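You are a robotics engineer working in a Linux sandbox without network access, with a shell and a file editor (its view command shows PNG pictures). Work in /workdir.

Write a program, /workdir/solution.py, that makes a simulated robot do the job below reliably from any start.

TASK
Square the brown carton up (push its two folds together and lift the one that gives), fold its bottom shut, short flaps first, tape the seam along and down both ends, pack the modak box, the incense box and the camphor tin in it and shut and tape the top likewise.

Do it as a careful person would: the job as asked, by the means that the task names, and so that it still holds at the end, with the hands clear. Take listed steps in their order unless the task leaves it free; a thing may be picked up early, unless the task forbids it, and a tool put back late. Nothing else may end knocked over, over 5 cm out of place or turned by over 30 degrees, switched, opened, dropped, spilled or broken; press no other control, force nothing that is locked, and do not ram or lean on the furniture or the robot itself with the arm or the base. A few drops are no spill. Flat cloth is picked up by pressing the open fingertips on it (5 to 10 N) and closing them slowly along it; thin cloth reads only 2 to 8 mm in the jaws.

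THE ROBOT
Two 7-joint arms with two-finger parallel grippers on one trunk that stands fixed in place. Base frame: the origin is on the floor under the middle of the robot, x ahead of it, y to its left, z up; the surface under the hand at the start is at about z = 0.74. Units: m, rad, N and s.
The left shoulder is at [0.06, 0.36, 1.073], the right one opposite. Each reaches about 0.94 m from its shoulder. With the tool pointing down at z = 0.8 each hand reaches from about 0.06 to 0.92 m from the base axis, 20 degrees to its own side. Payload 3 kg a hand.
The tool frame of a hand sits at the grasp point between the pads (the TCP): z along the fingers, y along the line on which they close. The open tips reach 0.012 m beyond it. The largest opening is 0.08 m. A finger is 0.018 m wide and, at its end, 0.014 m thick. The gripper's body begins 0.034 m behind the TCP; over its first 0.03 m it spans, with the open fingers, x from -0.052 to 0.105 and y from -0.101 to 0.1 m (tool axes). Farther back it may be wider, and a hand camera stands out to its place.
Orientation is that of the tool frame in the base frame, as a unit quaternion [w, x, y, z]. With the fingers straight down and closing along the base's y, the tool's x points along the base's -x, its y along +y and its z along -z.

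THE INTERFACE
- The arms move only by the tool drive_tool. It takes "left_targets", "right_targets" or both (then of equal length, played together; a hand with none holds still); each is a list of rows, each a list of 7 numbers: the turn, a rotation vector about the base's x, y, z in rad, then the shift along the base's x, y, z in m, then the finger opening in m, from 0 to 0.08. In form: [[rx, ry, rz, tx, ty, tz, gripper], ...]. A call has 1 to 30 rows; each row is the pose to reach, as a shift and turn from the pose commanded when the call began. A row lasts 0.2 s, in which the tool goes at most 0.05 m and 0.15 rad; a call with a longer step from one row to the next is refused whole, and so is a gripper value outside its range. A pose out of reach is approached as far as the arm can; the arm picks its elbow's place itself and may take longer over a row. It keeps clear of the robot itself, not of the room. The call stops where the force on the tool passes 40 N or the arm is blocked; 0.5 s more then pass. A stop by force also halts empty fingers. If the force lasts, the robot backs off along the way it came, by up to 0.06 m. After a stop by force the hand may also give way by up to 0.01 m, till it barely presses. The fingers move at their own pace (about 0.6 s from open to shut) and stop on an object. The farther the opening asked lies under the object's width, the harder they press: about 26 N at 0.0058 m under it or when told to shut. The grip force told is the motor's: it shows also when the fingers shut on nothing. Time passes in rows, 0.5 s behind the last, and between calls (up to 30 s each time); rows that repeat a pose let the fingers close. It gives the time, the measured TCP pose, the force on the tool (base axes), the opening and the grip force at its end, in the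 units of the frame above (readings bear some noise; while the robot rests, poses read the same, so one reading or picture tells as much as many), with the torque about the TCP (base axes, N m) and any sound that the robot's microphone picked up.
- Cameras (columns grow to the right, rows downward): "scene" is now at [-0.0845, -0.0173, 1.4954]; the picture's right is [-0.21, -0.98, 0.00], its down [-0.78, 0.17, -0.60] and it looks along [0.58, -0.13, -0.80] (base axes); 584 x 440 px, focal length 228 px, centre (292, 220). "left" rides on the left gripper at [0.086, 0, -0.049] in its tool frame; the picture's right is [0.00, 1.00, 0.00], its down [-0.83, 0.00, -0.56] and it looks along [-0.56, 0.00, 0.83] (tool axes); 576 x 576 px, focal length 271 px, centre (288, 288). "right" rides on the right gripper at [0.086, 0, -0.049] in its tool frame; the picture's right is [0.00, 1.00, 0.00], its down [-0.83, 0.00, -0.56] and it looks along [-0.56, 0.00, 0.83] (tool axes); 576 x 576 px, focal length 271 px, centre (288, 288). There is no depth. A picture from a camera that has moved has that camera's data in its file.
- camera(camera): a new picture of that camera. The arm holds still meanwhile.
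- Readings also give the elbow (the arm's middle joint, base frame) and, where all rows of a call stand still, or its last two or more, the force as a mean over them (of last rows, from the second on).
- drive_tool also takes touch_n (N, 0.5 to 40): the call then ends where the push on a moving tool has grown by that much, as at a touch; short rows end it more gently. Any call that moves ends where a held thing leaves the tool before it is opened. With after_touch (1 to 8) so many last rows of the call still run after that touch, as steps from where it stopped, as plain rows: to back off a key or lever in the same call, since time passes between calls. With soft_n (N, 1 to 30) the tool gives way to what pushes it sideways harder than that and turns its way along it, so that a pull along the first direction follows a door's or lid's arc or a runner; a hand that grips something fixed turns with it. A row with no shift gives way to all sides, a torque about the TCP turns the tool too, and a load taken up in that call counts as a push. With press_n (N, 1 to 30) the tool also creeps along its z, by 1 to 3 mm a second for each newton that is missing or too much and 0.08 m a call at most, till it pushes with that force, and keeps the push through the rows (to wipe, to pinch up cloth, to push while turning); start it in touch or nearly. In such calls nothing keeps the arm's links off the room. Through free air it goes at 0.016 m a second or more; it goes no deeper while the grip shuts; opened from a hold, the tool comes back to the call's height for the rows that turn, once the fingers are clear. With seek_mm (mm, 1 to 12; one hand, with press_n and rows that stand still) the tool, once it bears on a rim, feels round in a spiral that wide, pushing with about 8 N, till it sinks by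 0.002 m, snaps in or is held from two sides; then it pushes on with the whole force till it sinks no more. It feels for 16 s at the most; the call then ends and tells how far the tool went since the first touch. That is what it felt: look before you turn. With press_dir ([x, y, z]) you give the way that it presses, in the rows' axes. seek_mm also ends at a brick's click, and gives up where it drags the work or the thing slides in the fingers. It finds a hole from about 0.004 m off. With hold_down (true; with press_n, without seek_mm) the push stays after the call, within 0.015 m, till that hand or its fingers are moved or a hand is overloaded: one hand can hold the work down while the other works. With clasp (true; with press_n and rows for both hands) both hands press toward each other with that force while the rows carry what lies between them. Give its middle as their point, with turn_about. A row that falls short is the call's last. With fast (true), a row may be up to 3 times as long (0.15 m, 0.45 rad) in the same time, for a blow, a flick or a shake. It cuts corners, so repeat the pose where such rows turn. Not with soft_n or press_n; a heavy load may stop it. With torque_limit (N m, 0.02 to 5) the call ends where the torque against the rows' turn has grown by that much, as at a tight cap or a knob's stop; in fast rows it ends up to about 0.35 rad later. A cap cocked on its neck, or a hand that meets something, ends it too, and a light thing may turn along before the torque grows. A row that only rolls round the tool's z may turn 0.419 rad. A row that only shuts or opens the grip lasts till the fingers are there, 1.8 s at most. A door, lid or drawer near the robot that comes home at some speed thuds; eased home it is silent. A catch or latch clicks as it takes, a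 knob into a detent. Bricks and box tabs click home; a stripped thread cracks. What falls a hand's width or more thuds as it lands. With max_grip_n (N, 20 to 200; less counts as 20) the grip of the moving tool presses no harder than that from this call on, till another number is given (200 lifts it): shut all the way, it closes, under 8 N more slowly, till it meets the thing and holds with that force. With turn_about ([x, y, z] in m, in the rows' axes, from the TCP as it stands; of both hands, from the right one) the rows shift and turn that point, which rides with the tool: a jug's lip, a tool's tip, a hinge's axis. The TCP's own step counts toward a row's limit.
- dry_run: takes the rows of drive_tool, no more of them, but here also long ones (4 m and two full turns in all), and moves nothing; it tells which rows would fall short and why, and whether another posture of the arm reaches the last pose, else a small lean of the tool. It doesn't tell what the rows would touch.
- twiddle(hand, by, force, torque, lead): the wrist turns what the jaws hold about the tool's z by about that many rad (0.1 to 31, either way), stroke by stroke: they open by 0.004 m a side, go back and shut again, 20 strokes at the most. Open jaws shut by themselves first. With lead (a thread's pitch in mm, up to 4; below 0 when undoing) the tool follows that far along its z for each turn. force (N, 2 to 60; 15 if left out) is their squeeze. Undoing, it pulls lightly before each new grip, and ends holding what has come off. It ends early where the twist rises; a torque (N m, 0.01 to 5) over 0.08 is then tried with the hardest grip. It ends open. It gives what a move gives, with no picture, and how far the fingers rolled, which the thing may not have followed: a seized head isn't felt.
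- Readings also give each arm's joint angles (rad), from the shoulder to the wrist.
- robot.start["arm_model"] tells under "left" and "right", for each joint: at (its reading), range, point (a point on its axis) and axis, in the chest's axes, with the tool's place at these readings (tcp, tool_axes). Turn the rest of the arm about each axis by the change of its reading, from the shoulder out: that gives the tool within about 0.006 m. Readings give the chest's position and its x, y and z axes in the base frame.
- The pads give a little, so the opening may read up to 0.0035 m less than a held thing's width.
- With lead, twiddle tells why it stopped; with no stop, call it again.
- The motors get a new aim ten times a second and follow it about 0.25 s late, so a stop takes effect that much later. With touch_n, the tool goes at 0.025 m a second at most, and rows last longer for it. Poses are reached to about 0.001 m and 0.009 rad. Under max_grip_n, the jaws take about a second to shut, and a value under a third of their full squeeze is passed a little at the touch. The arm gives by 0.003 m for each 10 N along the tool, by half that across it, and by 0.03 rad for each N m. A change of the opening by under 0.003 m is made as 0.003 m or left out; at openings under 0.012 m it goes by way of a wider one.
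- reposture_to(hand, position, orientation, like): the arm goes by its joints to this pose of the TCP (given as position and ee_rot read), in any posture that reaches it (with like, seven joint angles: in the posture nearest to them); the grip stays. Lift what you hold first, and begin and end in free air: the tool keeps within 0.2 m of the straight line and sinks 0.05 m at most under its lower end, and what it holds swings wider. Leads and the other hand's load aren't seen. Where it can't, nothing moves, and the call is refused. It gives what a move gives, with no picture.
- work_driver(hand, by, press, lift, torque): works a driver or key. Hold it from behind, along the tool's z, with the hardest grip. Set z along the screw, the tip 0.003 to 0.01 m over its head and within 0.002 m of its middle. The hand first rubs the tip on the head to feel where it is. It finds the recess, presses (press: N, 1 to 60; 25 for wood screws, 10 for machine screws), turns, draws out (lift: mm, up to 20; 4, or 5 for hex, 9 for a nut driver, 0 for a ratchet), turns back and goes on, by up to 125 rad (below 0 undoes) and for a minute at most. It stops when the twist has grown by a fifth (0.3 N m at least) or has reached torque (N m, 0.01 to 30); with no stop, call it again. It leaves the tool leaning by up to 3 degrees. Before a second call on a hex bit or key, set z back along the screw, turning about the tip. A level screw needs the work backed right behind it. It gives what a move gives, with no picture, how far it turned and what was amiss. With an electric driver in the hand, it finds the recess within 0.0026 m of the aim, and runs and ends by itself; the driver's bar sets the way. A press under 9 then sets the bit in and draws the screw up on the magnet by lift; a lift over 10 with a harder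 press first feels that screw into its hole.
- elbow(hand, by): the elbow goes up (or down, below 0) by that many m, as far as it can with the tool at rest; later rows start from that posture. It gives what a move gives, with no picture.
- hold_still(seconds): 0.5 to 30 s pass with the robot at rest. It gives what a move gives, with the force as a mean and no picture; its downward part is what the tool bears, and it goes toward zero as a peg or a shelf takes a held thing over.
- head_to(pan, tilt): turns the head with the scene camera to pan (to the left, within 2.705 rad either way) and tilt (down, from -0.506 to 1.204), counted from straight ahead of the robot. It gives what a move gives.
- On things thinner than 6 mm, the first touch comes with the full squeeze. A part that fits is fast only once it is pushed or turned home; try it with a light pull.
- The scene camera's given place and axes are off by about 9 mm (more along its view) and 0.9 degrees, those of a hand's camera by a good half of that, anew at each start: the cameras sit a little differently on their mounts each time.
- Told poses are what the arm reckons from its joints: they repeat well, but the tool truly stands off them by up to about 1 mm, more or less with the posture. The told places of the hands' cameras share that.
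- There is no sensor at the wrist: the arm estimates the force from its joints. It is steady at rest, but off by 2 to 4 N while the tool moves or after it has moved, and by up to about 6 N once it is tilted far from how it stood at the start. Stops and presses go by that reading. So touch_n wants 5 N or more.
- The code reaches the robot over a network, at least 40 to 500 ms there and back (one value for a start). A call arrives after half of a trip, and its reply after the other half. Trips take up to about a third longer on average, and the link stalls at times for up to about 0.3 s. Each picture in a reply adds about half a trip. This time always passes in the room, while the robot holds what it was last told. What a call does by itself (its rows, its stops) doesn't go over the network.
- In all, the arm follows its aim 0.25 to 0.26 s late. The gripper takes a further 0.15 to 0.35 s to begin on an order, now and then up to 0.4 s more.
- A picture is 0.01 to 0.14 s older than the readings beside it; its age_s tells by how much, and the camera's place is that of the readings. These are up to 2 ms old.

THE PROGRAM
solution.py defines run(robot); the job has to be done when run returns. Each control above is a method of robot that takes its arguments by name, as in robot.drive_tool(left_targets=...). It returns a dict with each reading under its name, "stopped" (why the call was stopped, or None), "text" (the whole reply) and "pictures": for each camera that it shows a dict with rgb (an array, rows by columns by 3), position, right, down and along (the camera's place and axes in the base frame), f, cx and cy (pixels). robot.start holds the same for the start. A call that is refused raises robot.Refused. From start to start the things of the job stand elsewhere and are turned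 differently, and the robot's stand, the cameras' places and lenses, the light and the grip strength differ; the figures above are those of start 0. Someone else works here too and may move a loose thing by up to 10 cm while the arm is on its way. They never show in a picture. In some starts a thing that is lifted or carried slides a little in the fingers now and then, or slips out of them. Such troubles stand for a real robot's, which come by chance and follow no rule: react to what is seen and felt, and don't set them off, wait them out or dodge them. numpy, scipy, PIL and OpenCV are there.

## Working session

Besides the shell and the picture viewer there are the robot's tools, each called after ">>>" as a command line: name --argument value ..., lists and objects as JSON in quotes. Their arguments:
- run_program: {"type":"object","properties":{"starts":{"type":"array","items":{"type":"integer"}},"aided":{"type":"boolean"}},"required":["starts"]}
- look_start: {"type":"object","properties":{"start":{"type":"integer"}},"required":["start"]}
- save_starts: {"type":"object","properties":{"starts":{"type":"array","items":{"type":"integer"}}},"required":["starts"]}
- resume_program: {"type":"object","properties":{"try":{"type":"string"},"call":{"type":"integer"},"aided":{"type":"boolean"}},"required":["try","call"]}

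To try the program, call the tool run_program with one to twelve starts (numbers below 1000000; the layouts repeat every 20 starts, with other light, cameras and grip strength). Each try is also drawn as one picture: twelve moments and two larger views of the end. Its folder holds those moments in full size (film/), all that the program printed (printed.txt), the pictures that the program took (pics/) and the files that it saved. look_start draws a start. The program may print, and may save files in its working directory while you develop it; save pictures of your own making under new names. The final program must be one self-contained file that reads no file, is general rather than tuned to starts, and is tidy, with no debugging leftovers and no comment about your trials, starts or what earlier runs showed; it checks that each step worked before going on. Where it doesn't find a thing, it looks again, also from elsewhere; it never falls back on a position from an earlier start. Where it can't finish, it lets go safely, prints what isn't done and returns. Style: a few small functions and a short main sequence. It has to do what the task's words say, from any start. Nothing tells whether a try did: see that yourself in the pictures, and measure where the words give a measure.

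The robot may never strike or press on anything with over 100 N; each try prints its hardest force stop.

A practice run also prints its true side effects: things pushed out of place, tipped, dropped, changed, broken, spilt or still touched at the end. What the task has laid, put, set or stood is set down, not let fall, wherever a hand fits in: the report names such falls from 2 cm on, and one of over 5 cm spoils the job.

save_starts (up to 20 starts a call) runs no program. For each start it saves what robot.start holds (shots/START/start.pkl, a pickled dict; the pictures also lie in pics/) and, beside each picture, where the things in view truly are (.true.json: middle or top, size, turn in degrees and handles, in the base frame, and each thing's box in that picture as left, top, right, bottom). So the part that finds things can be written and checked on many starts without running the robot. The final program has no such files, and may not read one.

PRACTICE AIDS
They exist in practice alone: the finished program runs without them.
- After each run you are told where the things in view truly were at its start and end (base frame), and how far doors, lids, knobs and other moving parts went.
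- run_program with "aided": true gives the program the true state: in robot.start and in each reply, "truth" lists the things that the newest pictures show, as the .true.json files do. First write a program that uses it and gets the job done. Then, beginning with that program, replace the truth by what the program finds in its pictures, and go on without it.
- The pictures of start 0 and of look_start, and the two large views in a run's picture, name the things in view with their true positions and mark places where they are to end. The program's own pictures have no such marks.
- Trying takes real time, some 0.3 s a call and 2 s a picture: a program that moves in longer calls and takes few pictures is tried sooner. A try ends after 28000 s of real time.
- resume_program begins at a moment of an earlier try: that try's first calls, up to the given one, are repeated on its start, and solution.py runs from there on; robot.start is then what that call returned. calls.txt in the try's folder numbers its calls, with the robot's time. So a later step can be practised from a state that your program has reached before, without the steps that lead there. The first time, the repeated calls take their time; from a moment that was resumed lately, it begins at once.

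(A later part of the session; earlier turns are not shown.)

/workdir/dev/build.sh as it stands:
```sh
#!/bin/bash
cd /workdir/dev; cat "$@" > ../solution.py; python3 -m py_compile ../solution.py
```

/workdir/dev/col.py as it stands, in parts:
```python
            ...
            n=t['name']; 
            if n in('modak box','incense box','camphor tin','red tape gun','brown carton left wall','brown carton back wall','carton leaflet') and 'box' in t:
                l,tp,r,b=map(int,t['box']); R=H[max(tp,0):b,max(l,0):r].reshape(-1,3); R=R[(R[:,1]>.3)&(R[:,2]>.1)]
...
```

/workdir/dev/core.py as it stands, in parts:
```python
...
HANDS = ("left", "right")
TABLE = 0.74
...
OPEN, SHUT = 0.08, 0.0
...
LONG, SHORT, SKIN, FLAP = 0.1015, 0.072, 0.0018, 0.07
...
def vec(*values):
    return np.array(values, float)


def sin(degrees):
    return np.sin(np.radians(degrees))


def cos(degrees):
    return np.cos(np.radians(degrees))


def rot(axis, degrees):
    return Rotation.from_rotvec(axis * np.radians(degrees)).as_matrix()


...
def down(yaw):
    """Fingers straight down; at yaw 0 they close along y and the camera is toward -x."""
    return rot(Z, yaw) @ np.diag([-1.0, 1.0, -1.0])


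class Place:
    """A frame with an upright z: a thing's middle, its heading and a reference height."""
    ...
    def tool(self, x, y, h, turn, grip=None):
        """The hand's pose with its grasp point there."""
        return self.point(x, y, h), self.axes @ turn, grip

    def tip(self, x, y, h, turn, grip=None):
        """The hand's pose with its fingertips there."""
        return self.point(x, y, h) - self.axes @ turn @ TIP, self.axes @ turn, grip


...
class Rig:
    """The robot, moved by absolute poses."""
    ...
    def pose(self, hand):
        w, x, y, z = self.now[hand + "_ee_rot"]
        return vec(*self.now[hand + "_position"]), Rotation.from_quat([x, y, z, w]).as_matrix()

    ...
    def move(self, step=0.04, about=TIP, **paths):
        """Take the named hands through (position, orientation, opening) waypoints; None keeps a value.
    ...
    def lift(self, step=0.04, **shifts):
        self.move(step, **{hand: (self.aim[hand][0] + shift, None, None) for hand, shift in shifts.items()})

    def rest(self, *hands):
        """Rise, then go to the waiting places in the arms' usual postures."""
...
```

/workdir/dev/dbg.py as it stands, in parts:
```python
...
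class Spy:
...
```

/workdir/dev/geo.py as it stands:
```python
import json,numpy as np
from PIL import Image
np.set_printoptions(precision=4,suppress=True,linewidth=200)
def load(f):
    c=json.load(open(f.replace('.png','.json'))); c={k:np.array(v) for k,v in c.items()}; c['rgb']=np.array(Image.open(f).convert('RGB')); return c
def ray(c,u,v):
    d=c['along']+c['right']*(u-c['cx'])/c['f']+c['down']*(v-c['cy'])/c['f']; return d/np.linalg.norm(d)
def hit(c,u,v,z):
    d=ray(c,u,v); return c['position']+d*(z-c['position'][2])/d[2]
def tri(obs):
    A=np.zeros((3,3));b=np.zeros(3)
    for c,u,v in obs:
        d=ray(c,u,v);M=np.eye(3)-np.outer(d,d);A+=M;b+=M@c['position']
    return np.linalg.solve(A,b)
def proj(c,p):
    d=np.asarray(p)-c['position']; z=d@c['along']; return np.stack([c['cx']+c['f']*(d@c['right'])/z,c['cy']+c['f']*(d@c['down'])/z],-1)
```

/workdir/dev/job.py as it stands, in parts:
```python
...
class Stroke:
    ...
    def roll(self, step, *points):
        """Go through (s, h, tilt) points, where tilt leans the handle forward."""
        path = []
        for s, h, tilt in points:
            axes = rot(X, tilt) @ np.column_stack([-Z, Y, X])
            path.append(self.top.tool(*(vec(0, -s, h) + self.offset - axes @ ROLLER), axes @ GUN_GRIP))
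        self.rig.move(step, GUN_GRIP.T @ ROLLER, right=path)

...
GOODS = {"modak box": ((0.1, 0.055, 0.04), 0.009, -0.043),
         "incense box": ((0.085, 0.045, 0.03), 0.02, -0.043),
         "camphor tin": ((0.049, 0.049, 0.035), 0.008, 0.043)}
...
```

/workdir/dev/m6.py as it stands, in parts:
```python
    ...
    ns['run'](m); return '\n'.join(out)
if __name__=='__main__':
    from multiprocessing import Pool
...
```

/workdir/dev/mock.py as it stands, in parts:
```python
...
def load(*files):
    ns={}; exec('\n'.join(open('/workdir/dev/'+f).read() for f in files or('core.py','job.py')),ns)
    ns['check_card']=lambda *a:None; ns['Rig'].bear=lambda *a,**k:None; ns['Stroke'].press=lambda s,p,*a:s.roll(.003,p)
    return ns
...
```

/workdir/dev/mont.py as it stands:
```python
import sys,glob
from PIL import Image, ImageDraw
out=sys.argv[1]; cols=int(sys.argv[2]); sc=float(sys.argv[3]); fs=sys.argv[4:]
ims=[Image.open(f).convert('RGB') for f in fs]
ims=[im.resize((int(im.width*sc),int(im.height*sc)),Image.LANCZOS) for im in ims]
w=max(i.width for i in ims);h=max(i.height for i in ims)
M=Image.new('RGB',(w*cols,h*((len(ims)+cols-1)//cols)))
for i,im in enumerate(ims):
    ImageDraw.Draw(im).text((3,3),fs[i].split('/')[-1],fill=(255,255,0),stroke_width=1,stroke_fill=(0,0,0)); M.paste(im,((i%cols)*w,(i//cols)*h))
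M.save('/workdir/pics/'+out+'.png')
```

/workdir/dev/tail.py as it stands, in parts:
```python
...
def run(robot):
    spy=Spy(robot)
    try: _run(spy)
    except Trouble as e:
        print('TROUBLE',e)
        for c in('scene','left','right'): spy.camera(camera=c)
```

View /workdir/pics/a.png

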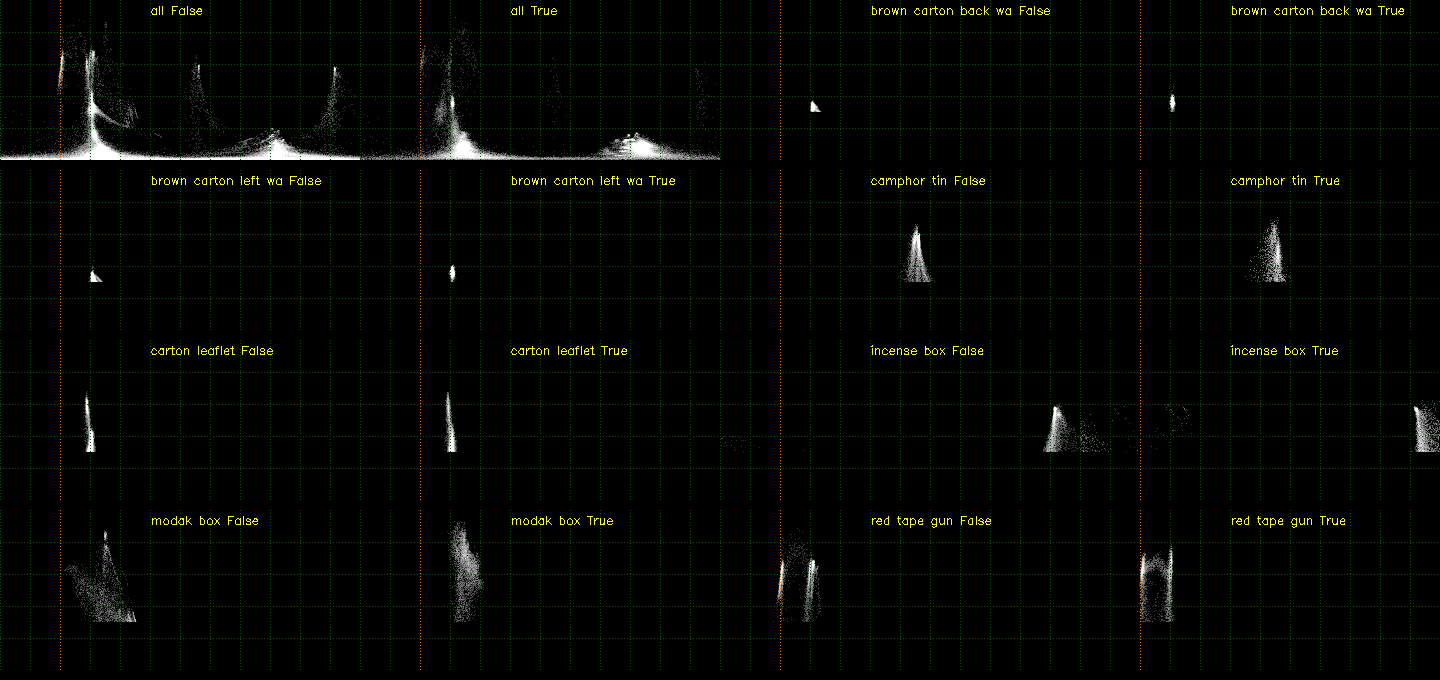

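>>> save_starts --starts '[20,21,22,23,24,25,26,27,28,29,30,31,32,33,34,35,36,37,38,39]'

```text
shots/20: start.pkl, pics/000_scene.true.json, pics/000_right.true.json, pics/000_left.true.json
shots/21: start.pkl, pics/000_scene.true.json, pics/000_right.true.json, pics/000_left.true.json
shots/22: start.pkl, pics/000_scene.true.json, pics/000_right.true.json, pics/000_left.true.json
shots/23: start.pkl, pics/000_scene.true.json, pics/000_right.true.json, pics/000_left.true.json
shots/24: start.pkl, pics/000_scene.true.json, pics/000_right.true.json, pics/000_left.true.json
shots/25: start.pkl, pics/000_scene.true.json, pics/000_right.true.json, pics/000_left.true.json
shots/26: start.pkl, pics/000_scene.true.json, pics/000_right.true.json, pics/000_left.true.json
shots/27: start.pkl, pics/000_scene.true.json, pics/000_right.true.json, pics/000_left.true.json
shots/28: start.pkl, pics/000_scene.true.json, pics/000_right.true.json, pics/000_left.true.json
shots/29: start.pkl, pics/000_scene.true.json, pics/000_right.true.json, pics/000_left.true.json
shots/30: start.pkl, pics/000_scene.true.json, pics/000_right.true.json, pics/000_left.true.json
shots/31: start.pkl, pics/000_scene.true.json, pics/000_right.true.json, pics/000_left.true.json
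shots/32: start.pkl, pics/000_scene.true.json, pics/000_right.true.json, pics/000_left.true.json
shots/33: start.pkl, pics/000_scene.true.json, pics/000_right.true.json, pics/000_left.true.json
shots/34: start.pkl, pics/000_scene.true.json, pics/000_right.true.json, pics/000_left.true.json
shots/35: start.pkl, pics/000_scene.true.json, pics/000_right.true.json, pics/000_left.true.json
shots/36: start.pkl, pics/000_scene.true.json, pics/000_right.true.json, pics/000_left.true.json
shots/37: start.pkl, pics/000_scene.true.json, pics/000_right.true.json, pics/000_left.true.json
shots/38: start.pkl, pics/000_scene.true.json, pics/000_right.true.json, pics/000_left.true.json
shots/39: start.pkl, pics/000_scene.true.json, pics/000_right.true.json, pics/000_left.true.json
```

```bash
cd /workdir/dev; python3 - <<'E'
import pickle,numpy as np,subprocess
L=[]
for k in range(40):
    S=pickle.load(open(f'../shots/{k}/start.pkl','rb'))
    for c in('left','right'):
        r=S['pictures'][c]['rgb'][:360].astype(int); cl=(r[...,0]>=253)&(r[...,1]>225); L.append((cl.mean(),r.mean(),k,c))
L.sort(reverse=True); print([(round(a,2),k,c) for a,b,k,c in L[:10]])
D=sorted(L,key=lambda t:t[1]); print([(round(b),k,c) for a,b,k,c in D[:4]])
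subprocess.run(['python3','mont.py','a','4','.55']+[f'../shots/{k}/pics/000_{c}.png' for a,b,k,c in L[:6]+D[:2]])
E
```

```text
[(np.float64(0.49), 33, 'right'), (np.float64(0.18), 1, 'right'), (np.float64(0.08), 18, 'right'), (np.float64(0.04), 27, 'left'), (np.float64(0.04), 22, 'left'), (np.float64(0.04), 17, 'left'), (np.float64(0.04), 5, 'left'), (np.float64(0.03), 19, 'left'), (np.float64(0.02), 23, 'right'), (np.float64(0.02), 4, 'left')]
[(109, 31, 'right'), (129, 10, 'left'), (130, 37, 'right'), (139, 0, 'right')]
```

View /workdir/pics/a.png

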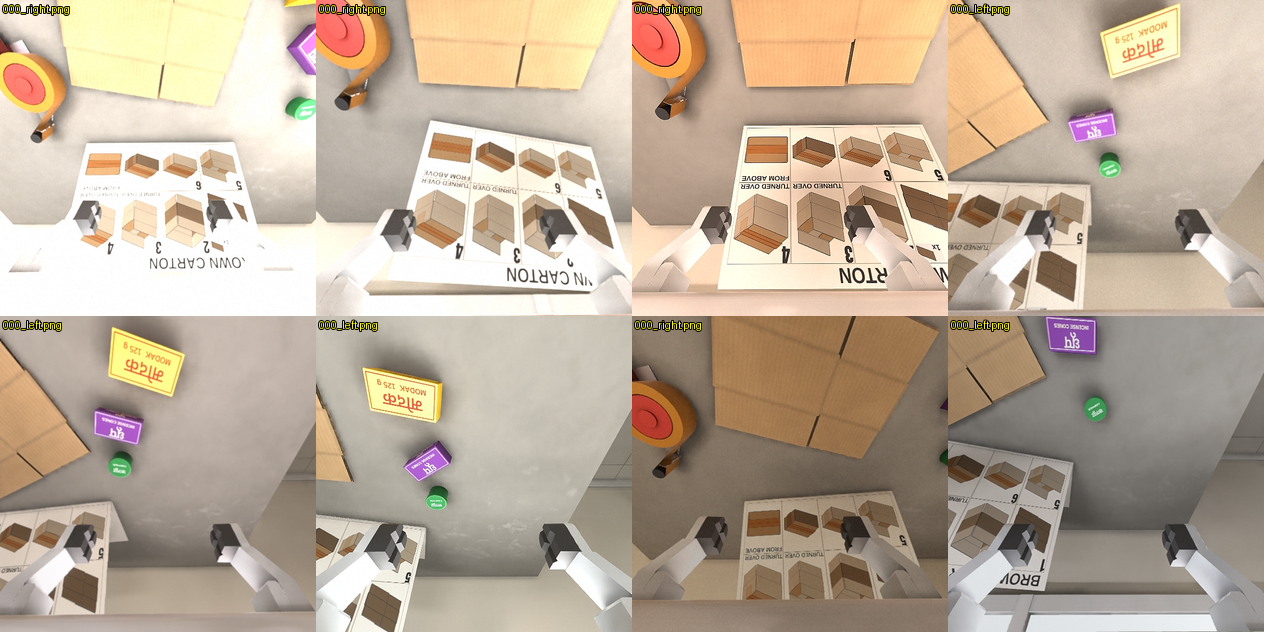

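```bash
cd /workdir/dev; cat > see.py <<'E'
# Per colour: its range of hues in degrees, and the saturation at which it counts in full.
COLOURS = {"card": (16, 100, 0.3), "red": (-25, 15, 0.45), "yellow": (37, 100, 0.4),
           "green": (105, 180, 0.45), "purple": (250, 330, 0.45), "tape": (18, 50, 0.62)}
CELL = 0.004
WORKSPACE = np.stack(np.meshgrid(np.arange(0.05, 0.95, CELL), np.arange(-0.95, 0.55, CELL)), -1)


def block(xs, ys, hs):
    return np.array([(x, y, h) for x in xs for y in ys for h in hs])


def drum(x, y, radius, hs):
    return np.array([(x + radius * cos(a), y + radius * sin(a), h) for a in range(0, 360, 15) for h in hs])


def flat_shape():
    return [block((-0.0445, 0.0445), (0.03, 0.171), (0, 0.008)), block((-0.0485, 0.0485), (-0.171, 0.03), (0.005, 0.0126)),
            block((-0.1185, 0.1185), (-0.028, 0.168), (0, 0.0036)), block((-0.1185, 0.1185), (-0.168, 0.028), (0.009, 0.0126)),
            block((-0.1145, 0.1145), (0.032, 0.168), (0.005, 0.009)), block((-0.1145, 0.1145), (-0.168, -0.032), (0.003, 0.007))]


def carton_shape(top, shear, *folds):
    """The standing carton; folds are the inward angles of the near, far, left and right flap on top."""
    parts = [block((-SHORT - SKIN, SHORT + SKIN), (-LONG - SKIN, LONG + SKIN), (top - 0.093, top - 0.003))]
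    for inward, fold in zip((X, -X, -Y, Y), folds):
        out, half, inset = (SHORT, LONG - 0.0035, 0) if inward[0] else (LONG, SHORT - 0.004, 0.004)
        for h, up, angle in ((top - inset, Z, fold), (top - 0.097 + inset, -Z, 0 if top > 0.15 else 90)):
            axes = [np.cross(Z, inward), inward * sin(angle) + up * cos(angle), inward * cos(angle) - up * sin(angle)]
            parts.append(h * Z - out * inward + block((-half, half), (0, FLAP), (-SKIN, SKIN)) @ axes)
    return [part + np.outer(part[:, 0], Y) * sin(shear) for part in parts]


def gun_shape():
    """The tape gun's red parts, its handle and its hub, about the point where it is gripped."""
    return [block((-0.11, 0.025), (-0.012, 0.012), (0.013, 0.045)), drum(0.082, 0.027, 0.038, (0.055, 0.056))]


def goods_shape(length, width, height):
    return [drum(0, 0, length / 2, (0, height)) if length == width else block((-length / 2, length / 2), (-width / 2, width / 2), (0, height))]


def placed(shape, x, y, yaw, *details):
    place = Place(x, y, yaw)
    return [place.origin + part @ place.axes.T for part in shape(*details)]


def fill(canvas, outlines):
    for pixels in outlines:
        cv2.fillConvexPoly(canvas, cv2.convexHull(np.int32(np.clip(pixels, -4000, 4000) * 16)), 1, shift=4)
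    return canvas


def sample(image, pixels):
    pixels = np.float32(pixels).reshape(len(pixels), -1, 2)
    return cv2.remap(image, pixels, None, cv2.INTER_LINEAR, borderValue=np.nan)


class View:
    """A picture, balanced to the grey table, and its camera; `mount` corrects the camera's told pose."""

    def __init__(self, picture, mount):
        self.mount, self.position = mount, vec(*picture["position"])
        self.axes = np.column_stack([picture[axis] for axis in ("right", "down", "along")])
        self.f, self.centre = picture["f"], vec(picture["cx"], picture["cy"])
        rgb = cv2.GaussianBlur(np.float32(picture["rgb"]) + 6, (0, 0), 0.6)
        table = block(np.arange(0.28, 0.66, 0.01), np.arange(-0.7, 0.3, 0.01), [TABLE])
        shades = cv2.remap(rgb, np.float32([self.project(table)]), None, cv2.INTER_NEAREST)[0]
        shades = shades[(shades.min(1) > 0.72 * shades.max(1)) & (shades.max(1) < 255)]
        cast = np.median(shades / shades.mean(1, keepdims=True), 0) if len(shades) > 20 else np.ones(3)
        self.hue, self.saturation, _ = cv2.split(cv2.cvtColor(np.float32(rgb / cast / 255), cv2.COLOR_RGB2HSV))

    def project(self, points):
        local = ((points - self.position) @ self.axes - self.mount[:3]) @ Rotation.from_rotvec(self.mount[3:]).as_matrix()
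        return self.centre + self.f * local[..., :2] / np.maximum(local[..., 2:], 0.01)

    def amount(self, colour):
        """How much each pixel shows of a colour, from 0 to 1, with print on a face closed over."""
        low, high, full = COLOURS[colour]
        amount = np.float32(np.minimum(self.saturation / full, 1) * ((self.hue - low) % 360 < high - low))
        outlines, _ = cv2.findContours(np.uint8(amount > 0.6), cv2.RETR_EXTERNAL, cv2.CHAIN_APPROX_SIMPLE)
        solid = cv2.drawContours(np.zeros_like(amount), outlines if colour in ("yellow", "green", "purple") else [], -1, 1, -1)
        return np.maximum(amount, cv2.erode(solid, None))

    def search(self, shape, colour, details, guess, yaws):
        """The heading and place at which the shape's image best covers the colour and stands out from its surroundings."""
        height = np.concatenate(shape(*details))[:, 2].mean() + TABLE
        plane = np.dstack([WORKSPACE, np.full(WORKSPACE.shape[:2], height)])
        seen = np.nan_to_num(np.clip(2 * sample(self.amount(colour), self.project(plane)) - 0.7, 0, 1))
        best = (-np.inf, guess.x, guess.y, guess.yaw)
        for yaw in yaws:
            parts = [part - self.position for part in placed(shape, guess.x, guess.y, yaw, *details)]
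            flat = [(self.position + part * (height - self.position[2]) / part[:, 2:])[:, :2] for part in parts]
            body = fill(np.zeros((161, 161), np.float32), [(part - (guess.x, guess.y)) / CELL + 80 for part in flat])
            rim = cv2.dilate(body, np.ones((9, 9))) - body
            score = cv2.filter2D(seen, -1, body / body.sum() - 0.7 * rim / rim.sum(), borderType=cv2.BORDER_CONSTANT)
            best = max(best, (score.max(), *WORKSPACE.reshape(-1, 2)[score.argmax()], yaw))
        return Place(*best[1:])

    def outline(self, parts):
        """Points on the outline of the parts' image, as weights of their corners, and the outward normals there."""
        pixels = [self.project(part) for part in parts]
        corners, weights, normals, first = np.concatenate(pixels), [], [], 0
        unit = np.eye(len(corners))
        for part in pixels:
            hull = cv2.convexHull(np.float32(part), returnPoints=False)[:, 0] + first
            for i, j in zip(hull, np.roll(hull, -1)):
                dx, dy = corners[j] - corners[i]
                count = int(min(np.hypot(dx, dy) / 5 + 0.8, 100))
                weights += [unit[i] + (unit[j] - unit[i]) * (k + 0.5) / count for k in range(count)]
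                normals += [vec(dy, -dx) / max(np.hypot(dx, dy), 1e-6)] * count
            first += len(part)
        weights, normals = np.array(weights), np.array(normals)
        beyond = self.project(weights @ np.concatenate(parts)) + 2 * normals
        bare = sample(fill(np.zeros_like(self.hue), pixels), beyond)[:, 0] < 0.5
        return weights[bare], normals[bare]

    def edges(self, parts, amount, reach):
        """For each outline point, the nearest pixel across the outline at which the colour ends."""
        weights, normals = self.outline(parts)
        points = weights @ np.concatenate(parts)
        if not len(points):
            return weights, normals, normals, np.zeros(0, bool)
        span = int(np.clip(reach * self.f / np.linalg.norm(points.mean(0) - self.position), 3, 40))
        steps = np.arange(-span - 3, span + 4)
        profile = sample(amount, self.project(points)[:, None] + steps[:, None] * normals[:, None])
        drop = np.nan_to_num(profile[:, :-4] + profile[:, 1:-3] - profile[:, 3:-1] - profile[:, 4:]) / 2
        at = (drop * (1 - 0.5 * np.abs(steps[2:-2]) / span))[:, 1:-1].argmax(1) + 1
        before, peak, after = (drop[np.arange(len(at)), at + k] for k in (-1, 0, 1))
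        offset = steps[at + 2] + np.clip((after - before) / (2 * np.maximum(2 * peak - before - after, 0.01)), -1, 1)
        return weights, normals, self.project(points) + offset[:, None] * normals, peak > 0.25


def fit(views, shape, colour, start, slack, mounts=()):
    """Adjust place, heading and details, and any given mounts, until the shape's outline lies on the colour's edges.

    Gives these values and the share of the outline that then lies on an edge.
    """
    count, amounts = len(start), [view.amount(colour) for view in views]
    values = start = np.concatenate([start, *mounts])

    def misses(values):
        for mount, part in zip(mounts, values[count:].reshape(-1, 6)):
            mount[:] = part
        corners = np.concatenate(placed(shape, *values[:count]))
        return np.concatenate([((view.project(weights @ corners) - targets) * normals).sum(1)[found]
                               for view, (weights, normals, targets, found) in zip(views, marks)])

    for reach, blur in ((0.03, 5), (0.02, 3), (0.01, 1.5), (0.005, 0.8), (0.004, 0.6)):
        marks = [view.edges(placed(shape, *values[:count]), amount, reach) for view, amount in zip(views, amounts)]
        values = least_squares(lambda v: np.concatenate([misses(v) / blur, 1.5 * (v - start) / slack]), values,
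                               x_scale=slack, loss="soft_l1" if blur > 2 else "cauchy", max_nfev=15).x
    return values[:count], (np.abs(misses(values)) < 1.5).sum() / max(20, sum(len(mark[0]) for mark in marks))
E
cat > vt.py <<'E'
import pickle,json,glob,time,sys
exec(open('/workdir/dev/core.py').read()); exec(open('/workdir/dev/see.py').read())
from geo import load
np.set_printoptions(precision=4,suppress=True,linewidth=200)
def truth(k):
    T={}
    for c in('scene','left','right'):
        for t in json.load(open(f'/workdir/shots/{k}/pics/000_{c}.true.json'))['things']: T[t['name']]=t
    O={'back top flap':(.0485,-.07),'back bottom flap':(-.0485,-.07),'front top flap':(.0485,.07),'front bottom flap':(-.0485,.07),'left top flap':(.0445,.1),'left bottom flap':(-.0445,.1),'back wall':(0,-.17),'left wall':(0,.03)}
    P=[(v,T['brown carton '+n]['pivot'][:2]) for n,v in O.items() if 'brown carton '+n in T]; a,b=np.array([p[0] for p in P]),np.array([p[1] for p in P])
    r=least_squares(lambda v:(a@rot(Z,v[2])[:2,:2].T+v[:2]-b).ravel(),[.45,-.2,0]).x
    t=T['red tape gun']; p=vec(*t['handles'][0])+.04*rot(Z,t['yaw'])@X
    return {'flat':r,'gun':vec(p[0],p[1],t['yaw']),**{n:vec(*T[n]['centre'][:2],T[n]['yaw']) for n in('modak box','incense box','camphor tin')}}
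def draw(view,rgb,parts,colour,sc=1):
    im=cv2.resize(rgb,None,fx=sc,fy=sc,interpolation=cv2.INTER_CUBIC); w,n,t,f=view.edges(parts,view.amount(colour),.004); P=view.project(w@np.concatenate(parts))
    for p,q,g in zip(P,t,f): cv2.circle(im,tuple(np.int32((p+.5)*sc)),1,(0,255,0) if g and np.linalg.norm(p-q)<1.5 else (0,0,255) if g else (255,0,0),-1)
    return im
def sheet(ims,cols,name='a'):
    h=max(i.shape[0] for i in ims); w=max(i.shape[1] for i in ims); M=np.zeros((h*-(-len(ims)//cols),w*cols,3),np.uint8)
    for k,i in enumerate(ims): M[k//cols*h:k//cols*h+i.shape[0],k%cols*w:k%cols*w+i.shape[1]]=i
    cv2.imwrite(f'/workdir/pics/{name}.png',M[...,::-1])
GS={'modak box':((.1,.055,.04),'yellow'),'incense box':((.085,.045,.03),'purple'),'camphor tin':((.049,.049,.035),'green')}
if __name__=='__main__':
    for k in range(40):
        S=pickle.load(open(f'/workdir/shots/{k}/start.pkl','rb')); T=truth(k); v=View(S['pictures']['scene'],np.zeros(6)); o=[]; t0=time.time()
        for n,shape,col,det,yaws,sl in [('flat',flat_shape,'card',(),range(-45,46,9),[]),('gun',gun_shape,'red',(),range(-60,61,10),[])]+[(n,goods_shape,c,s,range(-180,0,20),[1e-5]*3) for n,(s,c) in GS.items()]:
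            g=Place(.45,-.15)
            for _ in range(2): g=v.search(shape,col,det,g,yaws)
            r,q=fit([v],shape,col,vec(g.x,g.y,g.yaw,*det),vec(.03,.03,15,*sl)); e=r[:3]-T[n]
            o.append('%s %3.0f,%3.0f,%3.0f q%.2f'%(n[:3],e[0]*1e3,e[1]*1e3,(e[2]+90)%180-90 if n!='camphor tin' else 0,q))
        print(k,' | '.join(o),'%.1fs'%(time.time()-t0))
E
python3 vt.py
```

```text
Traceback (most recent call last):
  File "/workdir/dev/vt.py", line 29, in <module>
    r,q=fit([v],shape,col,vec(g.x,g.y,g.yaw,*det),vec(.03,.03,15,*sl)); e=r[:3]-T[n]
        ~~~^^^^^^^^^^^^^^^^^^^^^^^^^^^^^^^^^^^^^^^^^^^^^^^^^^^^^^^^^^^
  File "<string>", line 150, in fit
  File "<string>", line 150, in <lambda>
  File "<string>", line 145, in misses
ValueError: matmul: Input operand 1 has a mismatch in its core dimension 0, with gufunc signature (n?,k),(k,m?)->(n?,m?) (size 8 is different from 48)
```

```bash
cd /workdir/dev; sed -i 's/\[(n,goods_shape,c,s,range(-180,0,20),\[1e-5\]\*3)/[(n,(lambda s=s:goods_shape(*s)),c,(),range(-180,0,20),[])/' vt.py; python3 vt.py
```

```text
0 fla  -1,  7, -0 q0.83 | gun  16,  7,  2 q0.98 | mod  -0,  4,  1 q0.60 | inc  -0,  8, -1 q0.70 | cam   3, 10,  0 q1.00 0.5s
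1 fla -16,  9, -1 q1.00 | gun -10, 14,  1 q0.90 | mod -14,  7, -1 q0.81 | inc -11,  7, -0 q0.95 | cam -13,  8,  0 q1.00 0.5s
2 fla   3, -1,  0 q0.92 | gun  14,  5,  0 q0.81 | mod   5, -8, -0 q0.95 | inc   5, -6,  2 q0.80 | cam   2, -5,  0 q1.00 0.5s
3 fla -12, -3, -1 q0.90 | gun   0, -2, -0 q0.98 | mod  -6, -4, -0 q0.85 | inc  -8, -2, -1 q0.70 | cam  -8, -2,  0 q1.00 0.5s
4 fla  15,  4, -1 q0.84 | gun  23,  7, -0 q0.83 | mod  22,  3, -1 q0.82 | inc  20,  4,  1 q0.80 | cam  21,  3,  0 q1.00 0.5s
5 fla  10, -7, -0 q0.93 | gun  22, -5,  1 q0.98 | mod  10, -8, -2 q0.95 | inc  10, -8, -0 q0.75 | cam   9, -7,  0 q1.00 0.5s
6 fla -12, -5, -0 q0.98 | gun  -4, -1, -0 q0.92 | mod  -8, -4, -1 q0.88 | inc  -9, -6,  1 q0.85 | cam -13, -6,  0 q1.00 0.5s
7 fla   1, -1, -1 q0.81 | gun  14, -2,  1 q1.00 | mod   1, -1, -4 q0.68 | inc   2,  2, -0 q0.75 | cam   3,  2,  0 q1.00 0.5s
8 fla   1, 18, -1 q0.75 | gun  10, 22,  1 q0.98 | mod   2, 24, -5 q0.67 | inc   5, 22, -1 q0.90 | cam   8, 25,  0 q1.00 0.5s
9 fla -21,  4, -1 q0.99 | gun -17, 10,  0 q0.84 | mod -15,  1,  1 q1.00 | inc -17, -1,  2 q0.95 | cam -20, -1,  0 q1.00 0.5s
10 fla -12, -3, -1 q0.97 | gun  -8,  3, -0 q0.92 | mod  -7, -6,  1 q1.00 | inc  -8, -6, -0 q1.00 | cam -10, -8,  0 q1.00 0.5s
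11 fla  -2, 35, -1 q0.98 | gun   5, 47,  2 q0.81 | mod   2, 30, -7 q0.82 | inc   4, 33,  0 q0.75 | cam   3, 35,  0 q1.00 0.6s
12 fla   8, 13, -0 q0.65 | gun  25,  8,  1 q1.00 | mod   6, 11, -5 q0.77 | inc   7, 16,  1 q0.50 | cam  10, 16,  0 q1.00 0.6s
13 fla -14,  8, -2 q0.58 | gun  -8, 11, -0 q0.96 | mod  -1, 21, -1 q0.50 | inc  -2, 16, -1 q0.90 | cam   1, 16,  0 q1.00 0.6s
14 fla  -3, -9, -0 q0.57 | gun  15,-19,  1 q1.00 | mod  -5, -6, -0 q0.55 | inc   1, -7,  1 q0.70 | cam   2, -6,  0 q1.00 0.6s
15 fla  19, -6, -0 q0.90 | gun  32, -4,  1 q0.98 | mod  18, -7, -4 q0.91 | inc  18, -6,  1 q0.80 | cam  19, -5,  0 q1.00 0.6s
16 fla   7,  4, -0 q0.90 | gun  24,  2,  1 q0.98 | mod   3,  2, -3 q0.82 | inc   6,  6,  1 q0.75 | cam   5,  7,  0 q1.00 0.6s
17 fla   8,  4, -1 q0.95 | gun  13, 10,  0 q0.92 | mod  13,  3,  0 q0.88 | inc  11,  3, -0 q0.85 | cam  11,  2,  0 q1.00 0.6s
18 fla -14, -8,  0 q0.78 | gun   4,-15,  2 q0.91 | mod -11, -6,  0 q0.60 | inc -18, -8,  2 q0.75 | cam -17, -7,  0 q1.00 0.6s
19 fla  12,  6, -1 q0.94 | gun  20, 10,  0 q0.94 | mod  16,  6,  2 q0.92 | inc  17,  4,  1 q0.95 | cam  16,  4,  0 q1.00 0.6s
20 fla  -7,-16, -2 q0.74 | gun   3,-18, -0 q1.00 | mod  -1,-13, -5 q0.82 | inc   3,-14, -1 q0.75 | cam   7,-15,  0 q1.00 0.6s
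21 fla  -7,-12, -1 q0.96 | gun   0, -7, -0 q0.98 | mod   1,-13,  0 q0.86 | inc  -1,-14, -2 q0.75 | cam  -4,-14,  0 q1.00 0.6s
22 fla  23,  9, -1 q0.72 | gun  33, 11, -0 q0.97 | mod  34, 14,  1 q0.82 | inc  30, 12,  1 q0.80 | cam  32, 12,  0 q1.00 0.6s
23 fla -10,-18, -1 q0.96 | gun   0,-16, -1 q1.00 | mod  -4,-20,  0 q1.00 | inc  -7,-20, -3 q0.75 | cam  -7,-22,  0 q1.00 0.6s
24 fla  11, 29,  1 q0.79 | gun  26, 27,  1 q0.86 | mod   7, 30,  2 q0.65 | inc   7, 31,  2 q1.00 | cam   9, 33,  0 q1.00 0.6s
25 fla   3, -9, -1 q0.58 | gun  17,-12,  1 q0.98 | mod   3, -0,  0 q0.59 | inc  11,  1, -1 q0.80 | cam  12,  2,  0 q1.00 0.6s
26 fla   8,  7, -0 q0.96 | gun  17, 12,  0 q0.96 | mod   6,  3, -2 q0.96 | inc   9,  4,  1 q0.70 | cam   7,  6,  0 q1.00 0.6s
27 fla   3, 20, -0 q0.95 | gun  12, 25,  2 q0.85 | mod   4, 21,  1 q0.76 | inc   3, 20,  0 q0.95 | cam   4, 20,  0 q1.00 0.6s
28 fla   2, -6, -1 q0.71 | gun  15, -4,  1 q0.96 | mod   5, -4, -3 q0.69 | inc   6, -3,  1 q1.00 | cam   7, -3,  0 q1.00 0.6s
29 fla  -8,  1, -2 q0.91 | gun  -5,  6, -1 q0.98 | mod   5, -2, -5 q0.73 | inc   4, -1, -2 q0.75 | cam   6, -2,  0 q1.00 0.6s
30 fla   3,-11, -2 q0.60 | gun  10,-15, -1 q1.00 | mod  16, -8, -0 q0.55 | inc  13, -7, -1 q0.75 | cam  18, -8,  0 q1.00 0.6s
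31 fla   7,  4, -1 q0.63 | gun  20,  4, -0 q0.98 | mod  13, 13,  6 q0.77 | inc  13, 10, -1 q0.75 | cam  15, 10,  0 q1.00 0.6s
32 fla   2,  9, -2 q0.58 | gun   8,  9, -0 q1.00 | mod   8, 11, -5 q0.67 | inc   8, 13,  0 q0.60 | cam  12, 15,  0 q1.00 0.6s
33 fla  -7, -2, -0 q0.93 | gun  -1, 10,  1 q0.79 | mod  -5,-10, -1 q0.96 | inc  -7,-11,  2 q0.75 | cam -13,-11,  0 q1.00 0.6s
34 fla  -2,  3, -0 q0.81 | gun  16,  2,  1 q0.98 | mod  -5,  2, -4 q0.70 | inc  -3,  4,  1 q0.85 | cam  -4,  6,  0 q1.00 0.6s
35 fla -21, 15, -0 q0.86 | gun -13, 29,  0 q0.76 | mod -17,  6, -1 q1.00 | inc -21,  5,  2 q0.80 | cam -25,  7,  0 q1.00 0.6s
36 fla  -1, 12, -2 q0.91 | gun  -8, 24, -1 q0.85 | mod  11, 11, -5 q0.95 | inc   9,  7, -1 q0.80 | cam   9,  6,  0 q1.00 0.6s
37 fla   2,  9, -1 q0.93 | gun  12, 14,  1 q0.96 | mod   5,  7,  2 q1.00 | inc   5, 10, -1 q0.75 | cam   5, 11,  0 q1.00 0.6s
38 fla  19,  1, -0 q0.57 | gun  36,-10,  1 q0.85 | mod  20,  6,  6 q0.71 | inc  19,  2,  2 q0.75 | cam  22,  3,  0 q1.00 0.6s
39 fla   4,  4, -0 q0.67 | gun  19, -3,  1 q0.98 | mod   3,  8,  3 q0.65 | inc   5,  5,  1 q0.65 | cam   5,  7,  0 q1.00 0.6s
```

```bash
cd /workdir/dev; cat > eyes0.py <<'E'
CAMERA, SIGHT = vec(0.086, 0, -0.049), vec(-0.41, 0, 0.91)      # in the tool frame


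def gaze(target, yaw, pitch, distance):
    """The hand's pose that has the target in clear view of its camera."""
    turn = rot(Z, yaw) @ rot(Y, pitch) @ down(0)
    return target - turn @ (CAMERA + distance * SIGHT), turn, OPEN

class Eyes:
    def __init__(s,rig): s.rig=rig; s.mounts={c:np.zeros(6) for c in('scene','left','right')}
    def view(s,c): return View(s.rig.robot.camera(camera=c)['pictures'][c],s.mounts[c])
    def rough(s,v,shape,col,yaws):
        g=Place(.45,-.15)
        for _ in range(2): g=v.search(shape,col,(),g,yaws)
        return Place(*fit([v],shape,col,vec(g.x,g.y,g.yaw),vec(.03,.03,15))[0])
    def collect(s):
        rig=s.rig; rig.rest(); v=s.view('scene'); flat=s.rough(v,flat_shape,'card',range(-45,46,9))
        for hand,side in zip(HANDS,(1,-1)):
            for yaw,pitch,d in((10,0,.36),(90,0,.5),(170,20,.34)):
                rig.move(**{hand:gaze(flat.origin,-side*yaw,pitch,d)}); s.view(hand)
            rig.rest(hand)
        gun=s.rough(v,gun_shape,'red',range(-60,61,10))
        for p in(gun.tool(.03,0,.24,down(0),.08),gun.tool(.03,0,.12,down(0),.08)): rig.move(right=p); s.view('right')
        rig.rest('right')
        for (n,((l,w,h),_,_)),c in zip(GOODS.items(),('yellow','purple','green')):
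            t=s.rough(v,lambda:goods_shape(l,w,h),c,range(-180,0,20) if l!=w else [-180])
            for z in(.2,h+.04): rig.move(left=t.tip(0,0,z,down(0),w+.022)); s.view('left')
            rig.lift(left=.12*Z)
        rig.rest()
E
cat > part.sh <<'E'
#!/bin/bash
# part.sh 'verbose names' 'body'
cd /workdir/dev
cat > _part.py <<EOT
VERBOSE=tuple('$1'.split())
def run(robot):
    rig=Rig(Spy(robot)); eyes=Eyes(rig); pic=lambda c='scene':rig.robot.camera(camera=c)
    try:
$(echo "$2" | sed 's/^/        /')
    except Trouble as e: print('TROUBLE',e); pic(); pic('left'); pic('right')
EOT
./build.sh core.py see.py ${EYES:-eyes.py} job.py dbg.py _part.py
E
EYES=eyes0.py ./part.sh '' 'eyes.collect(); print({h:rig.robot.m[h] for h in HANDS})'
```

```text
(no output)
```

>>> run_program --starts '[33]' --aided true

```text
start 33: the program ran to its end; ended at 65 s after 44 calls; force stops 0; side effects: none; picture: runs/061_start33/film.png
truly, at the start (base frame, m): brown carton middle [0.388, -0.099, 0.742], turned -99.0 degrees; modak box middle [0.308, 0.122, 0.76], turned -85.0 degrees; brown carton inside top [0.346, -0.093, 0.813], turned -99.0 degrees; incense box middle [0.406, 0.157, 0.755], turned -125.0 degrees; camphor tin middle [0.519, 0.19, 0.757], turned -81.0 degrees; carton leaflet middle [0.717, -0.148, 0.873], turned -89.0 degrees; brown carton left top flap middle [0.472, -0.081, 0.748], turned to 0.0 degrees (shut 90.0, open 0.0); brown carton front top flap middle [0.471, -0.111, 0.742], turned to 0.0 degrees (shut 90.0, open 0.0); brown carton back top flap middle [0.45, -0.25, 0.751], turned to 0.0 degrees (shut 90.0, open 0.0); brown carton left wall middle [0.393, -0.069, 0.748], turned to 2.0 degrees (shut 90.0, open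 0.0); brown carton back wall middle [0.367, -0.237, 0.751], turned to 178.0 degrees (shut 90.0, open 0.0); brown carton left bottom flap middle [0.313, -0.057, 0.748], turned to 0.0 degrees (shut 90.0, open 0.0); brown carton front bottom flap middle [0.305, -0.087, 0.742], turned to 0.0 degrees (shut 90.0, open 0.0); brown carton back bottom flap middle [0.284, -0.225, 0.751], turned to 0.0 degrees (shut 90.0, open 0.0); red tape gun middle [0.434, -0.441, 0.769], turned 15.0 degrees
truly, at the end (base frame, m): modak box middle [0.308, 0.122, 0.76], turned -85.0 degrees; brown carton inside top [0.346, -0.093, 0.813], turned -99.0 degrees; incense box middle [0.406, 0.157, 0.755], turned -125.0 degrees; camphor tin middle [0.519, 0.19, 0.757], turned -81.0 degrees; red tape gun middle [0.434, -0.441, 0.769], turned 15.0 degrees; brown carton right top flap middle [0.442, -0.279, 0.744], turned to -0.0 degrees (shut 90.0, open 0.0); brown carton right wall middle [0.363, -0.267, 0.744], turned to 2.0 degrees (shut 90.0, open 0.0); brown carton back top flap middle [0.45, -0.25, 0.751], turned to 0.0 degrees (shut 90.0, open 0.0); brown carton left wall middle [0.393, -0.069, 0.748], turned to 2.0 degrees (shut 90.0, open 0.0); brown carton left bottom flap middle [0.313, -0.057, 0.748], turned to 0.0 degrees (shut 90.0, open 0.0); brown carton back wall middle [0.367, -0.237, 0.751], turned to 178.0 degrees (shut 90.0, open 0.0); brown carton left top flap middle [0.472, -0.081, 0.748], turned to 0.0 degrees (shut 90.0, open 0.0); brown carton right bottom flap middle [0.284, -0.255, 0.744], turned to -0.0 degrees (shut 90.0, open 0.0)
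truly, parts that move: brown carton left top flap turns from 90 (shut) to 0 (open) degrees: 0 at the start, 0 to 0 on the way, 0 at the end; brown carton front top flap turns from 90 (shut) to 0 (open) degrees: 0 at the start, 0 to 0 on the way, 0 at the end; brown carton back top flap turns from 90 (shut) to 0 (open) degrees: 0 at the start, 0 to 0 on the way, 0 at the end; brown carton left wall turns from 90 (shut) to 0 (open) degrees: 2 at the start, 2 to 2 on the way, 2 at the end; brown carton back wall turns from 90 (shut) to 0 (open) degrees: 178 at the start, 178 to 178 on the way, 178 at the end; brown carton left bottom flap turns from 90 (shut) to 0 (open) degrees: 0 at the start, 0 to 0 on the way, 0 at the end; brown carton front bottom flap turns from 90 (shut) to 0 (open) degrees: 0 at the start, 0 to 0 on the way, 0 at the end; brown carton back bottom flap turns from 90 (shut) to 0 (open) degrees: 0 at the start, 0 to 0 on the way, 0 at the end
{'left': (0.16, 4), 'right': (0.08, 4)}
```

```bash
cd /workdir; r=$(ls -d runs/* | tail -1); python3 dev/mont.py a 5 .5 $(ls $r/pics/*.png | grep -v /000_)
```

```text
(no output)
```

View /workdir/pics/a.png

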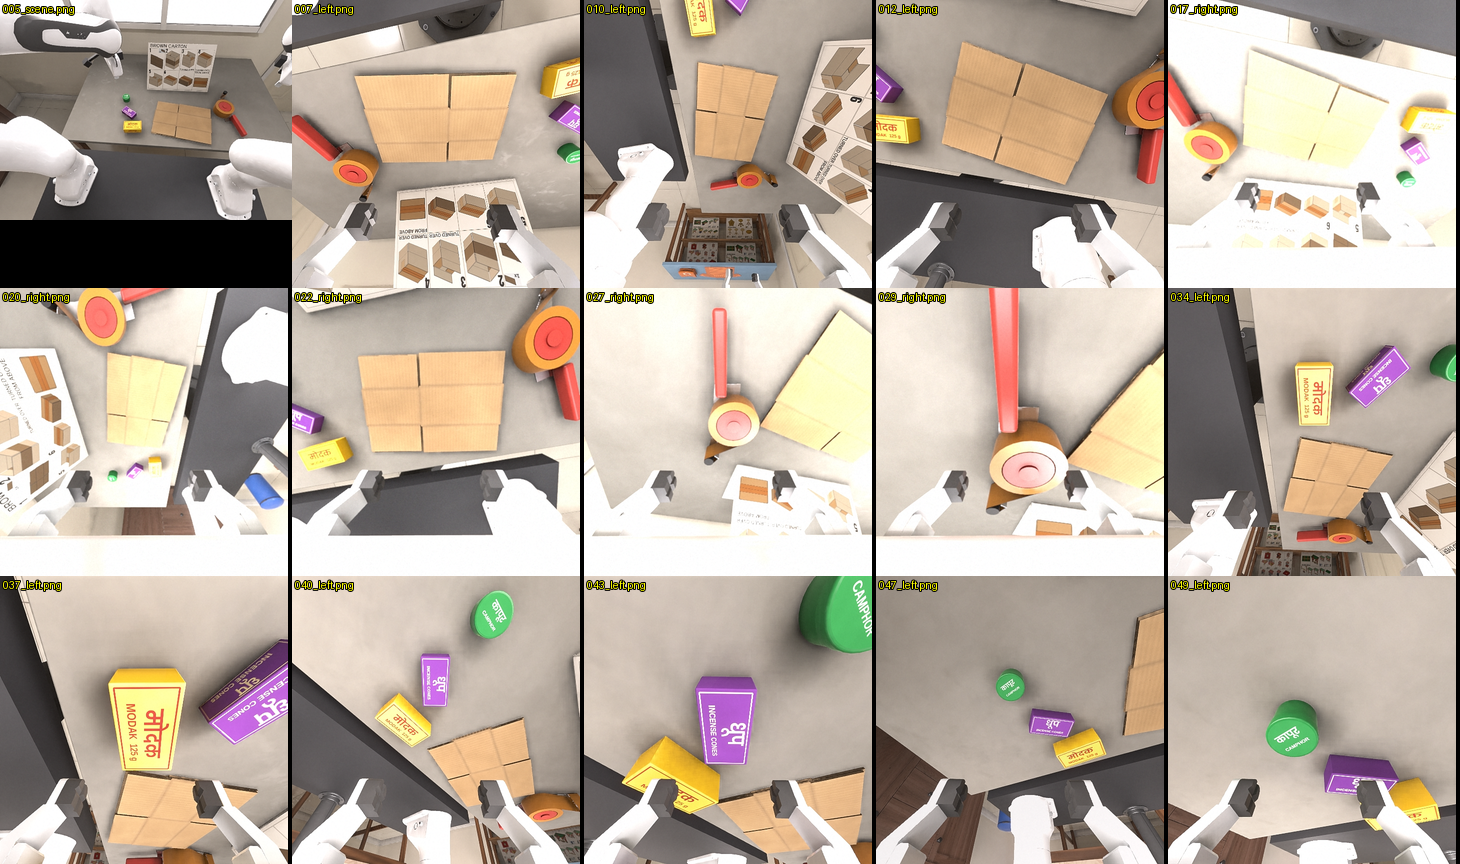

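```bash
cd /workdir/dev; cat > vc.py <<'E'
from vt import *
def views(run):
    M={c:np.zeros(6) for c in('scene','left','right')}; F=[f for f in sorted(glob.glob(f'/workdir/runs/{run}/pics/*.png')) if '/000_' not in f]
    V=[]
    for f in F: p=load(f); v=View(p,M[f.split('_')[-1][:-4]]); v.rgb=p['rgb']; V.append(v)
    return M,V
def calib(M,V):
    g=Place(.45,-.15)
    for _ in range(2): g=V[0].search(flat_shape,'card',(),g,range(-45,46,9))
    sl=np.concatenate([[.05,.05,15],[.009]*3+[.016]*3,([.005]*3+[.009]*3)*2])
    return fit(V[:7],flat_shape,'card',vec(g.x,g.y,g.yaw),sl,list(M.values()))
if __name__=='__main__':
  ims=[]
  for run in sys.argv[1:]:
    M,V=views(run); T=truth(int(run.split('start')[1])); t0=time.time(); r,q=calib(M,V); E=lambda r,n:'%s %.1f %.1f %.1f'%(n[:3],*((r[:2]-T[n][:2])*1e3),(r[2]-T[n][2]+90)%180-90 if n!='camphor tin' else 0)
    print(run,E(r,'flat'),'q%.2f'%q,'%.1fs'%(time.time()-t0),*[(m*[1e3,1e3,1e3,57.3,57.3,57.3]).round(1) for m in M.values()])
    ims=[draw(v,v.rgb,placed(flat_shape,*r),'card') for v in V[:7]]
    print('   single:',*[E(a,'flat')[4:]+' q%.2f |'%b for a,b in(fit([v],flat_shape,'card',r,vec(.03,.03,15)) for v in V[:7])])
    for n,shape,col,yaws,idx in [('gun',gun_shape,'red',range(-60,61,10),(0,7,8))]+[(n,(lambda s=s:goods_shape(*s)),c,range(-180,0,20),(0,9+2*i,10+2*i)) for i,(n,(s,c)) in enumerate(GS.items())]:
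        g=Place(.45,-.15); o=[]
        for _ in range(2): g=V[0].search(shape,col,(),g,yaws)
        r=vec(g.x,g.y,g.yaw)
        for i in idx:
            r,q=fit([V[i]],shape,col,r,vec(.03,.03,15)); o.append(E(r,n)+' q%.2f'%q)
            if i: ims.append(draw(V[i],V[i].rgb,placed(shape,*r),col))
        print('   ',' | '.join(o))
  sheet([cv2.resize(i,None,fx=.6,fy=.6,interpolation=cv2.INTER_AREA) for i in ims[1:9]],4)
E
python3 vc.py 061_start33
```

```text
061_start33 fla -0.4 -0.4 -0.2 q0.77 0.4s [ -1.5 -16.7  -9.8  -0.6  -0.2   0.1] [ 4.4 -5.4  5.2  0.3 -0.4 -0.4] [ -1.    1.8 -10.6   0.3   1.   -0. ]
   single: -0.4 -0.4 -0.2 q0.99 | -0.5 -0.7 -0.3 q0.88 | -0.3 -0.6 -0.1 q0.88 | -0.8 -3.1 -0.0 q0.79 | 0.0 0.1 -0.2 q0.60 | 2.0 -0.5 0.2 q0.70 | 1.3 0.1 0.4 q0.82 |
    gun 6.1 7.5 2.7 q0.81 | gun 8.9 2.0 0.2 q0.64 | gun 7.0 2.1 0.4 q0.47
    mod 2.3 -5.0 -1.7 q0.88 | mod -0.6 -2.3 0.1 q0.78 | mod 0.4 -4.0 0.2 q0.79
    inc -0.0 -4.6 1.7 q0.80 | inc -0.4 -2.7 0.4 q1.00 | inc -1.5 -4.3 0.4 q0.86
    cam -4.4 -3.4 0.0 q1.00 | cam -2.5 0.1 0.0 q0.98 | cam -3.2 0.4 0.0 q0.72
```

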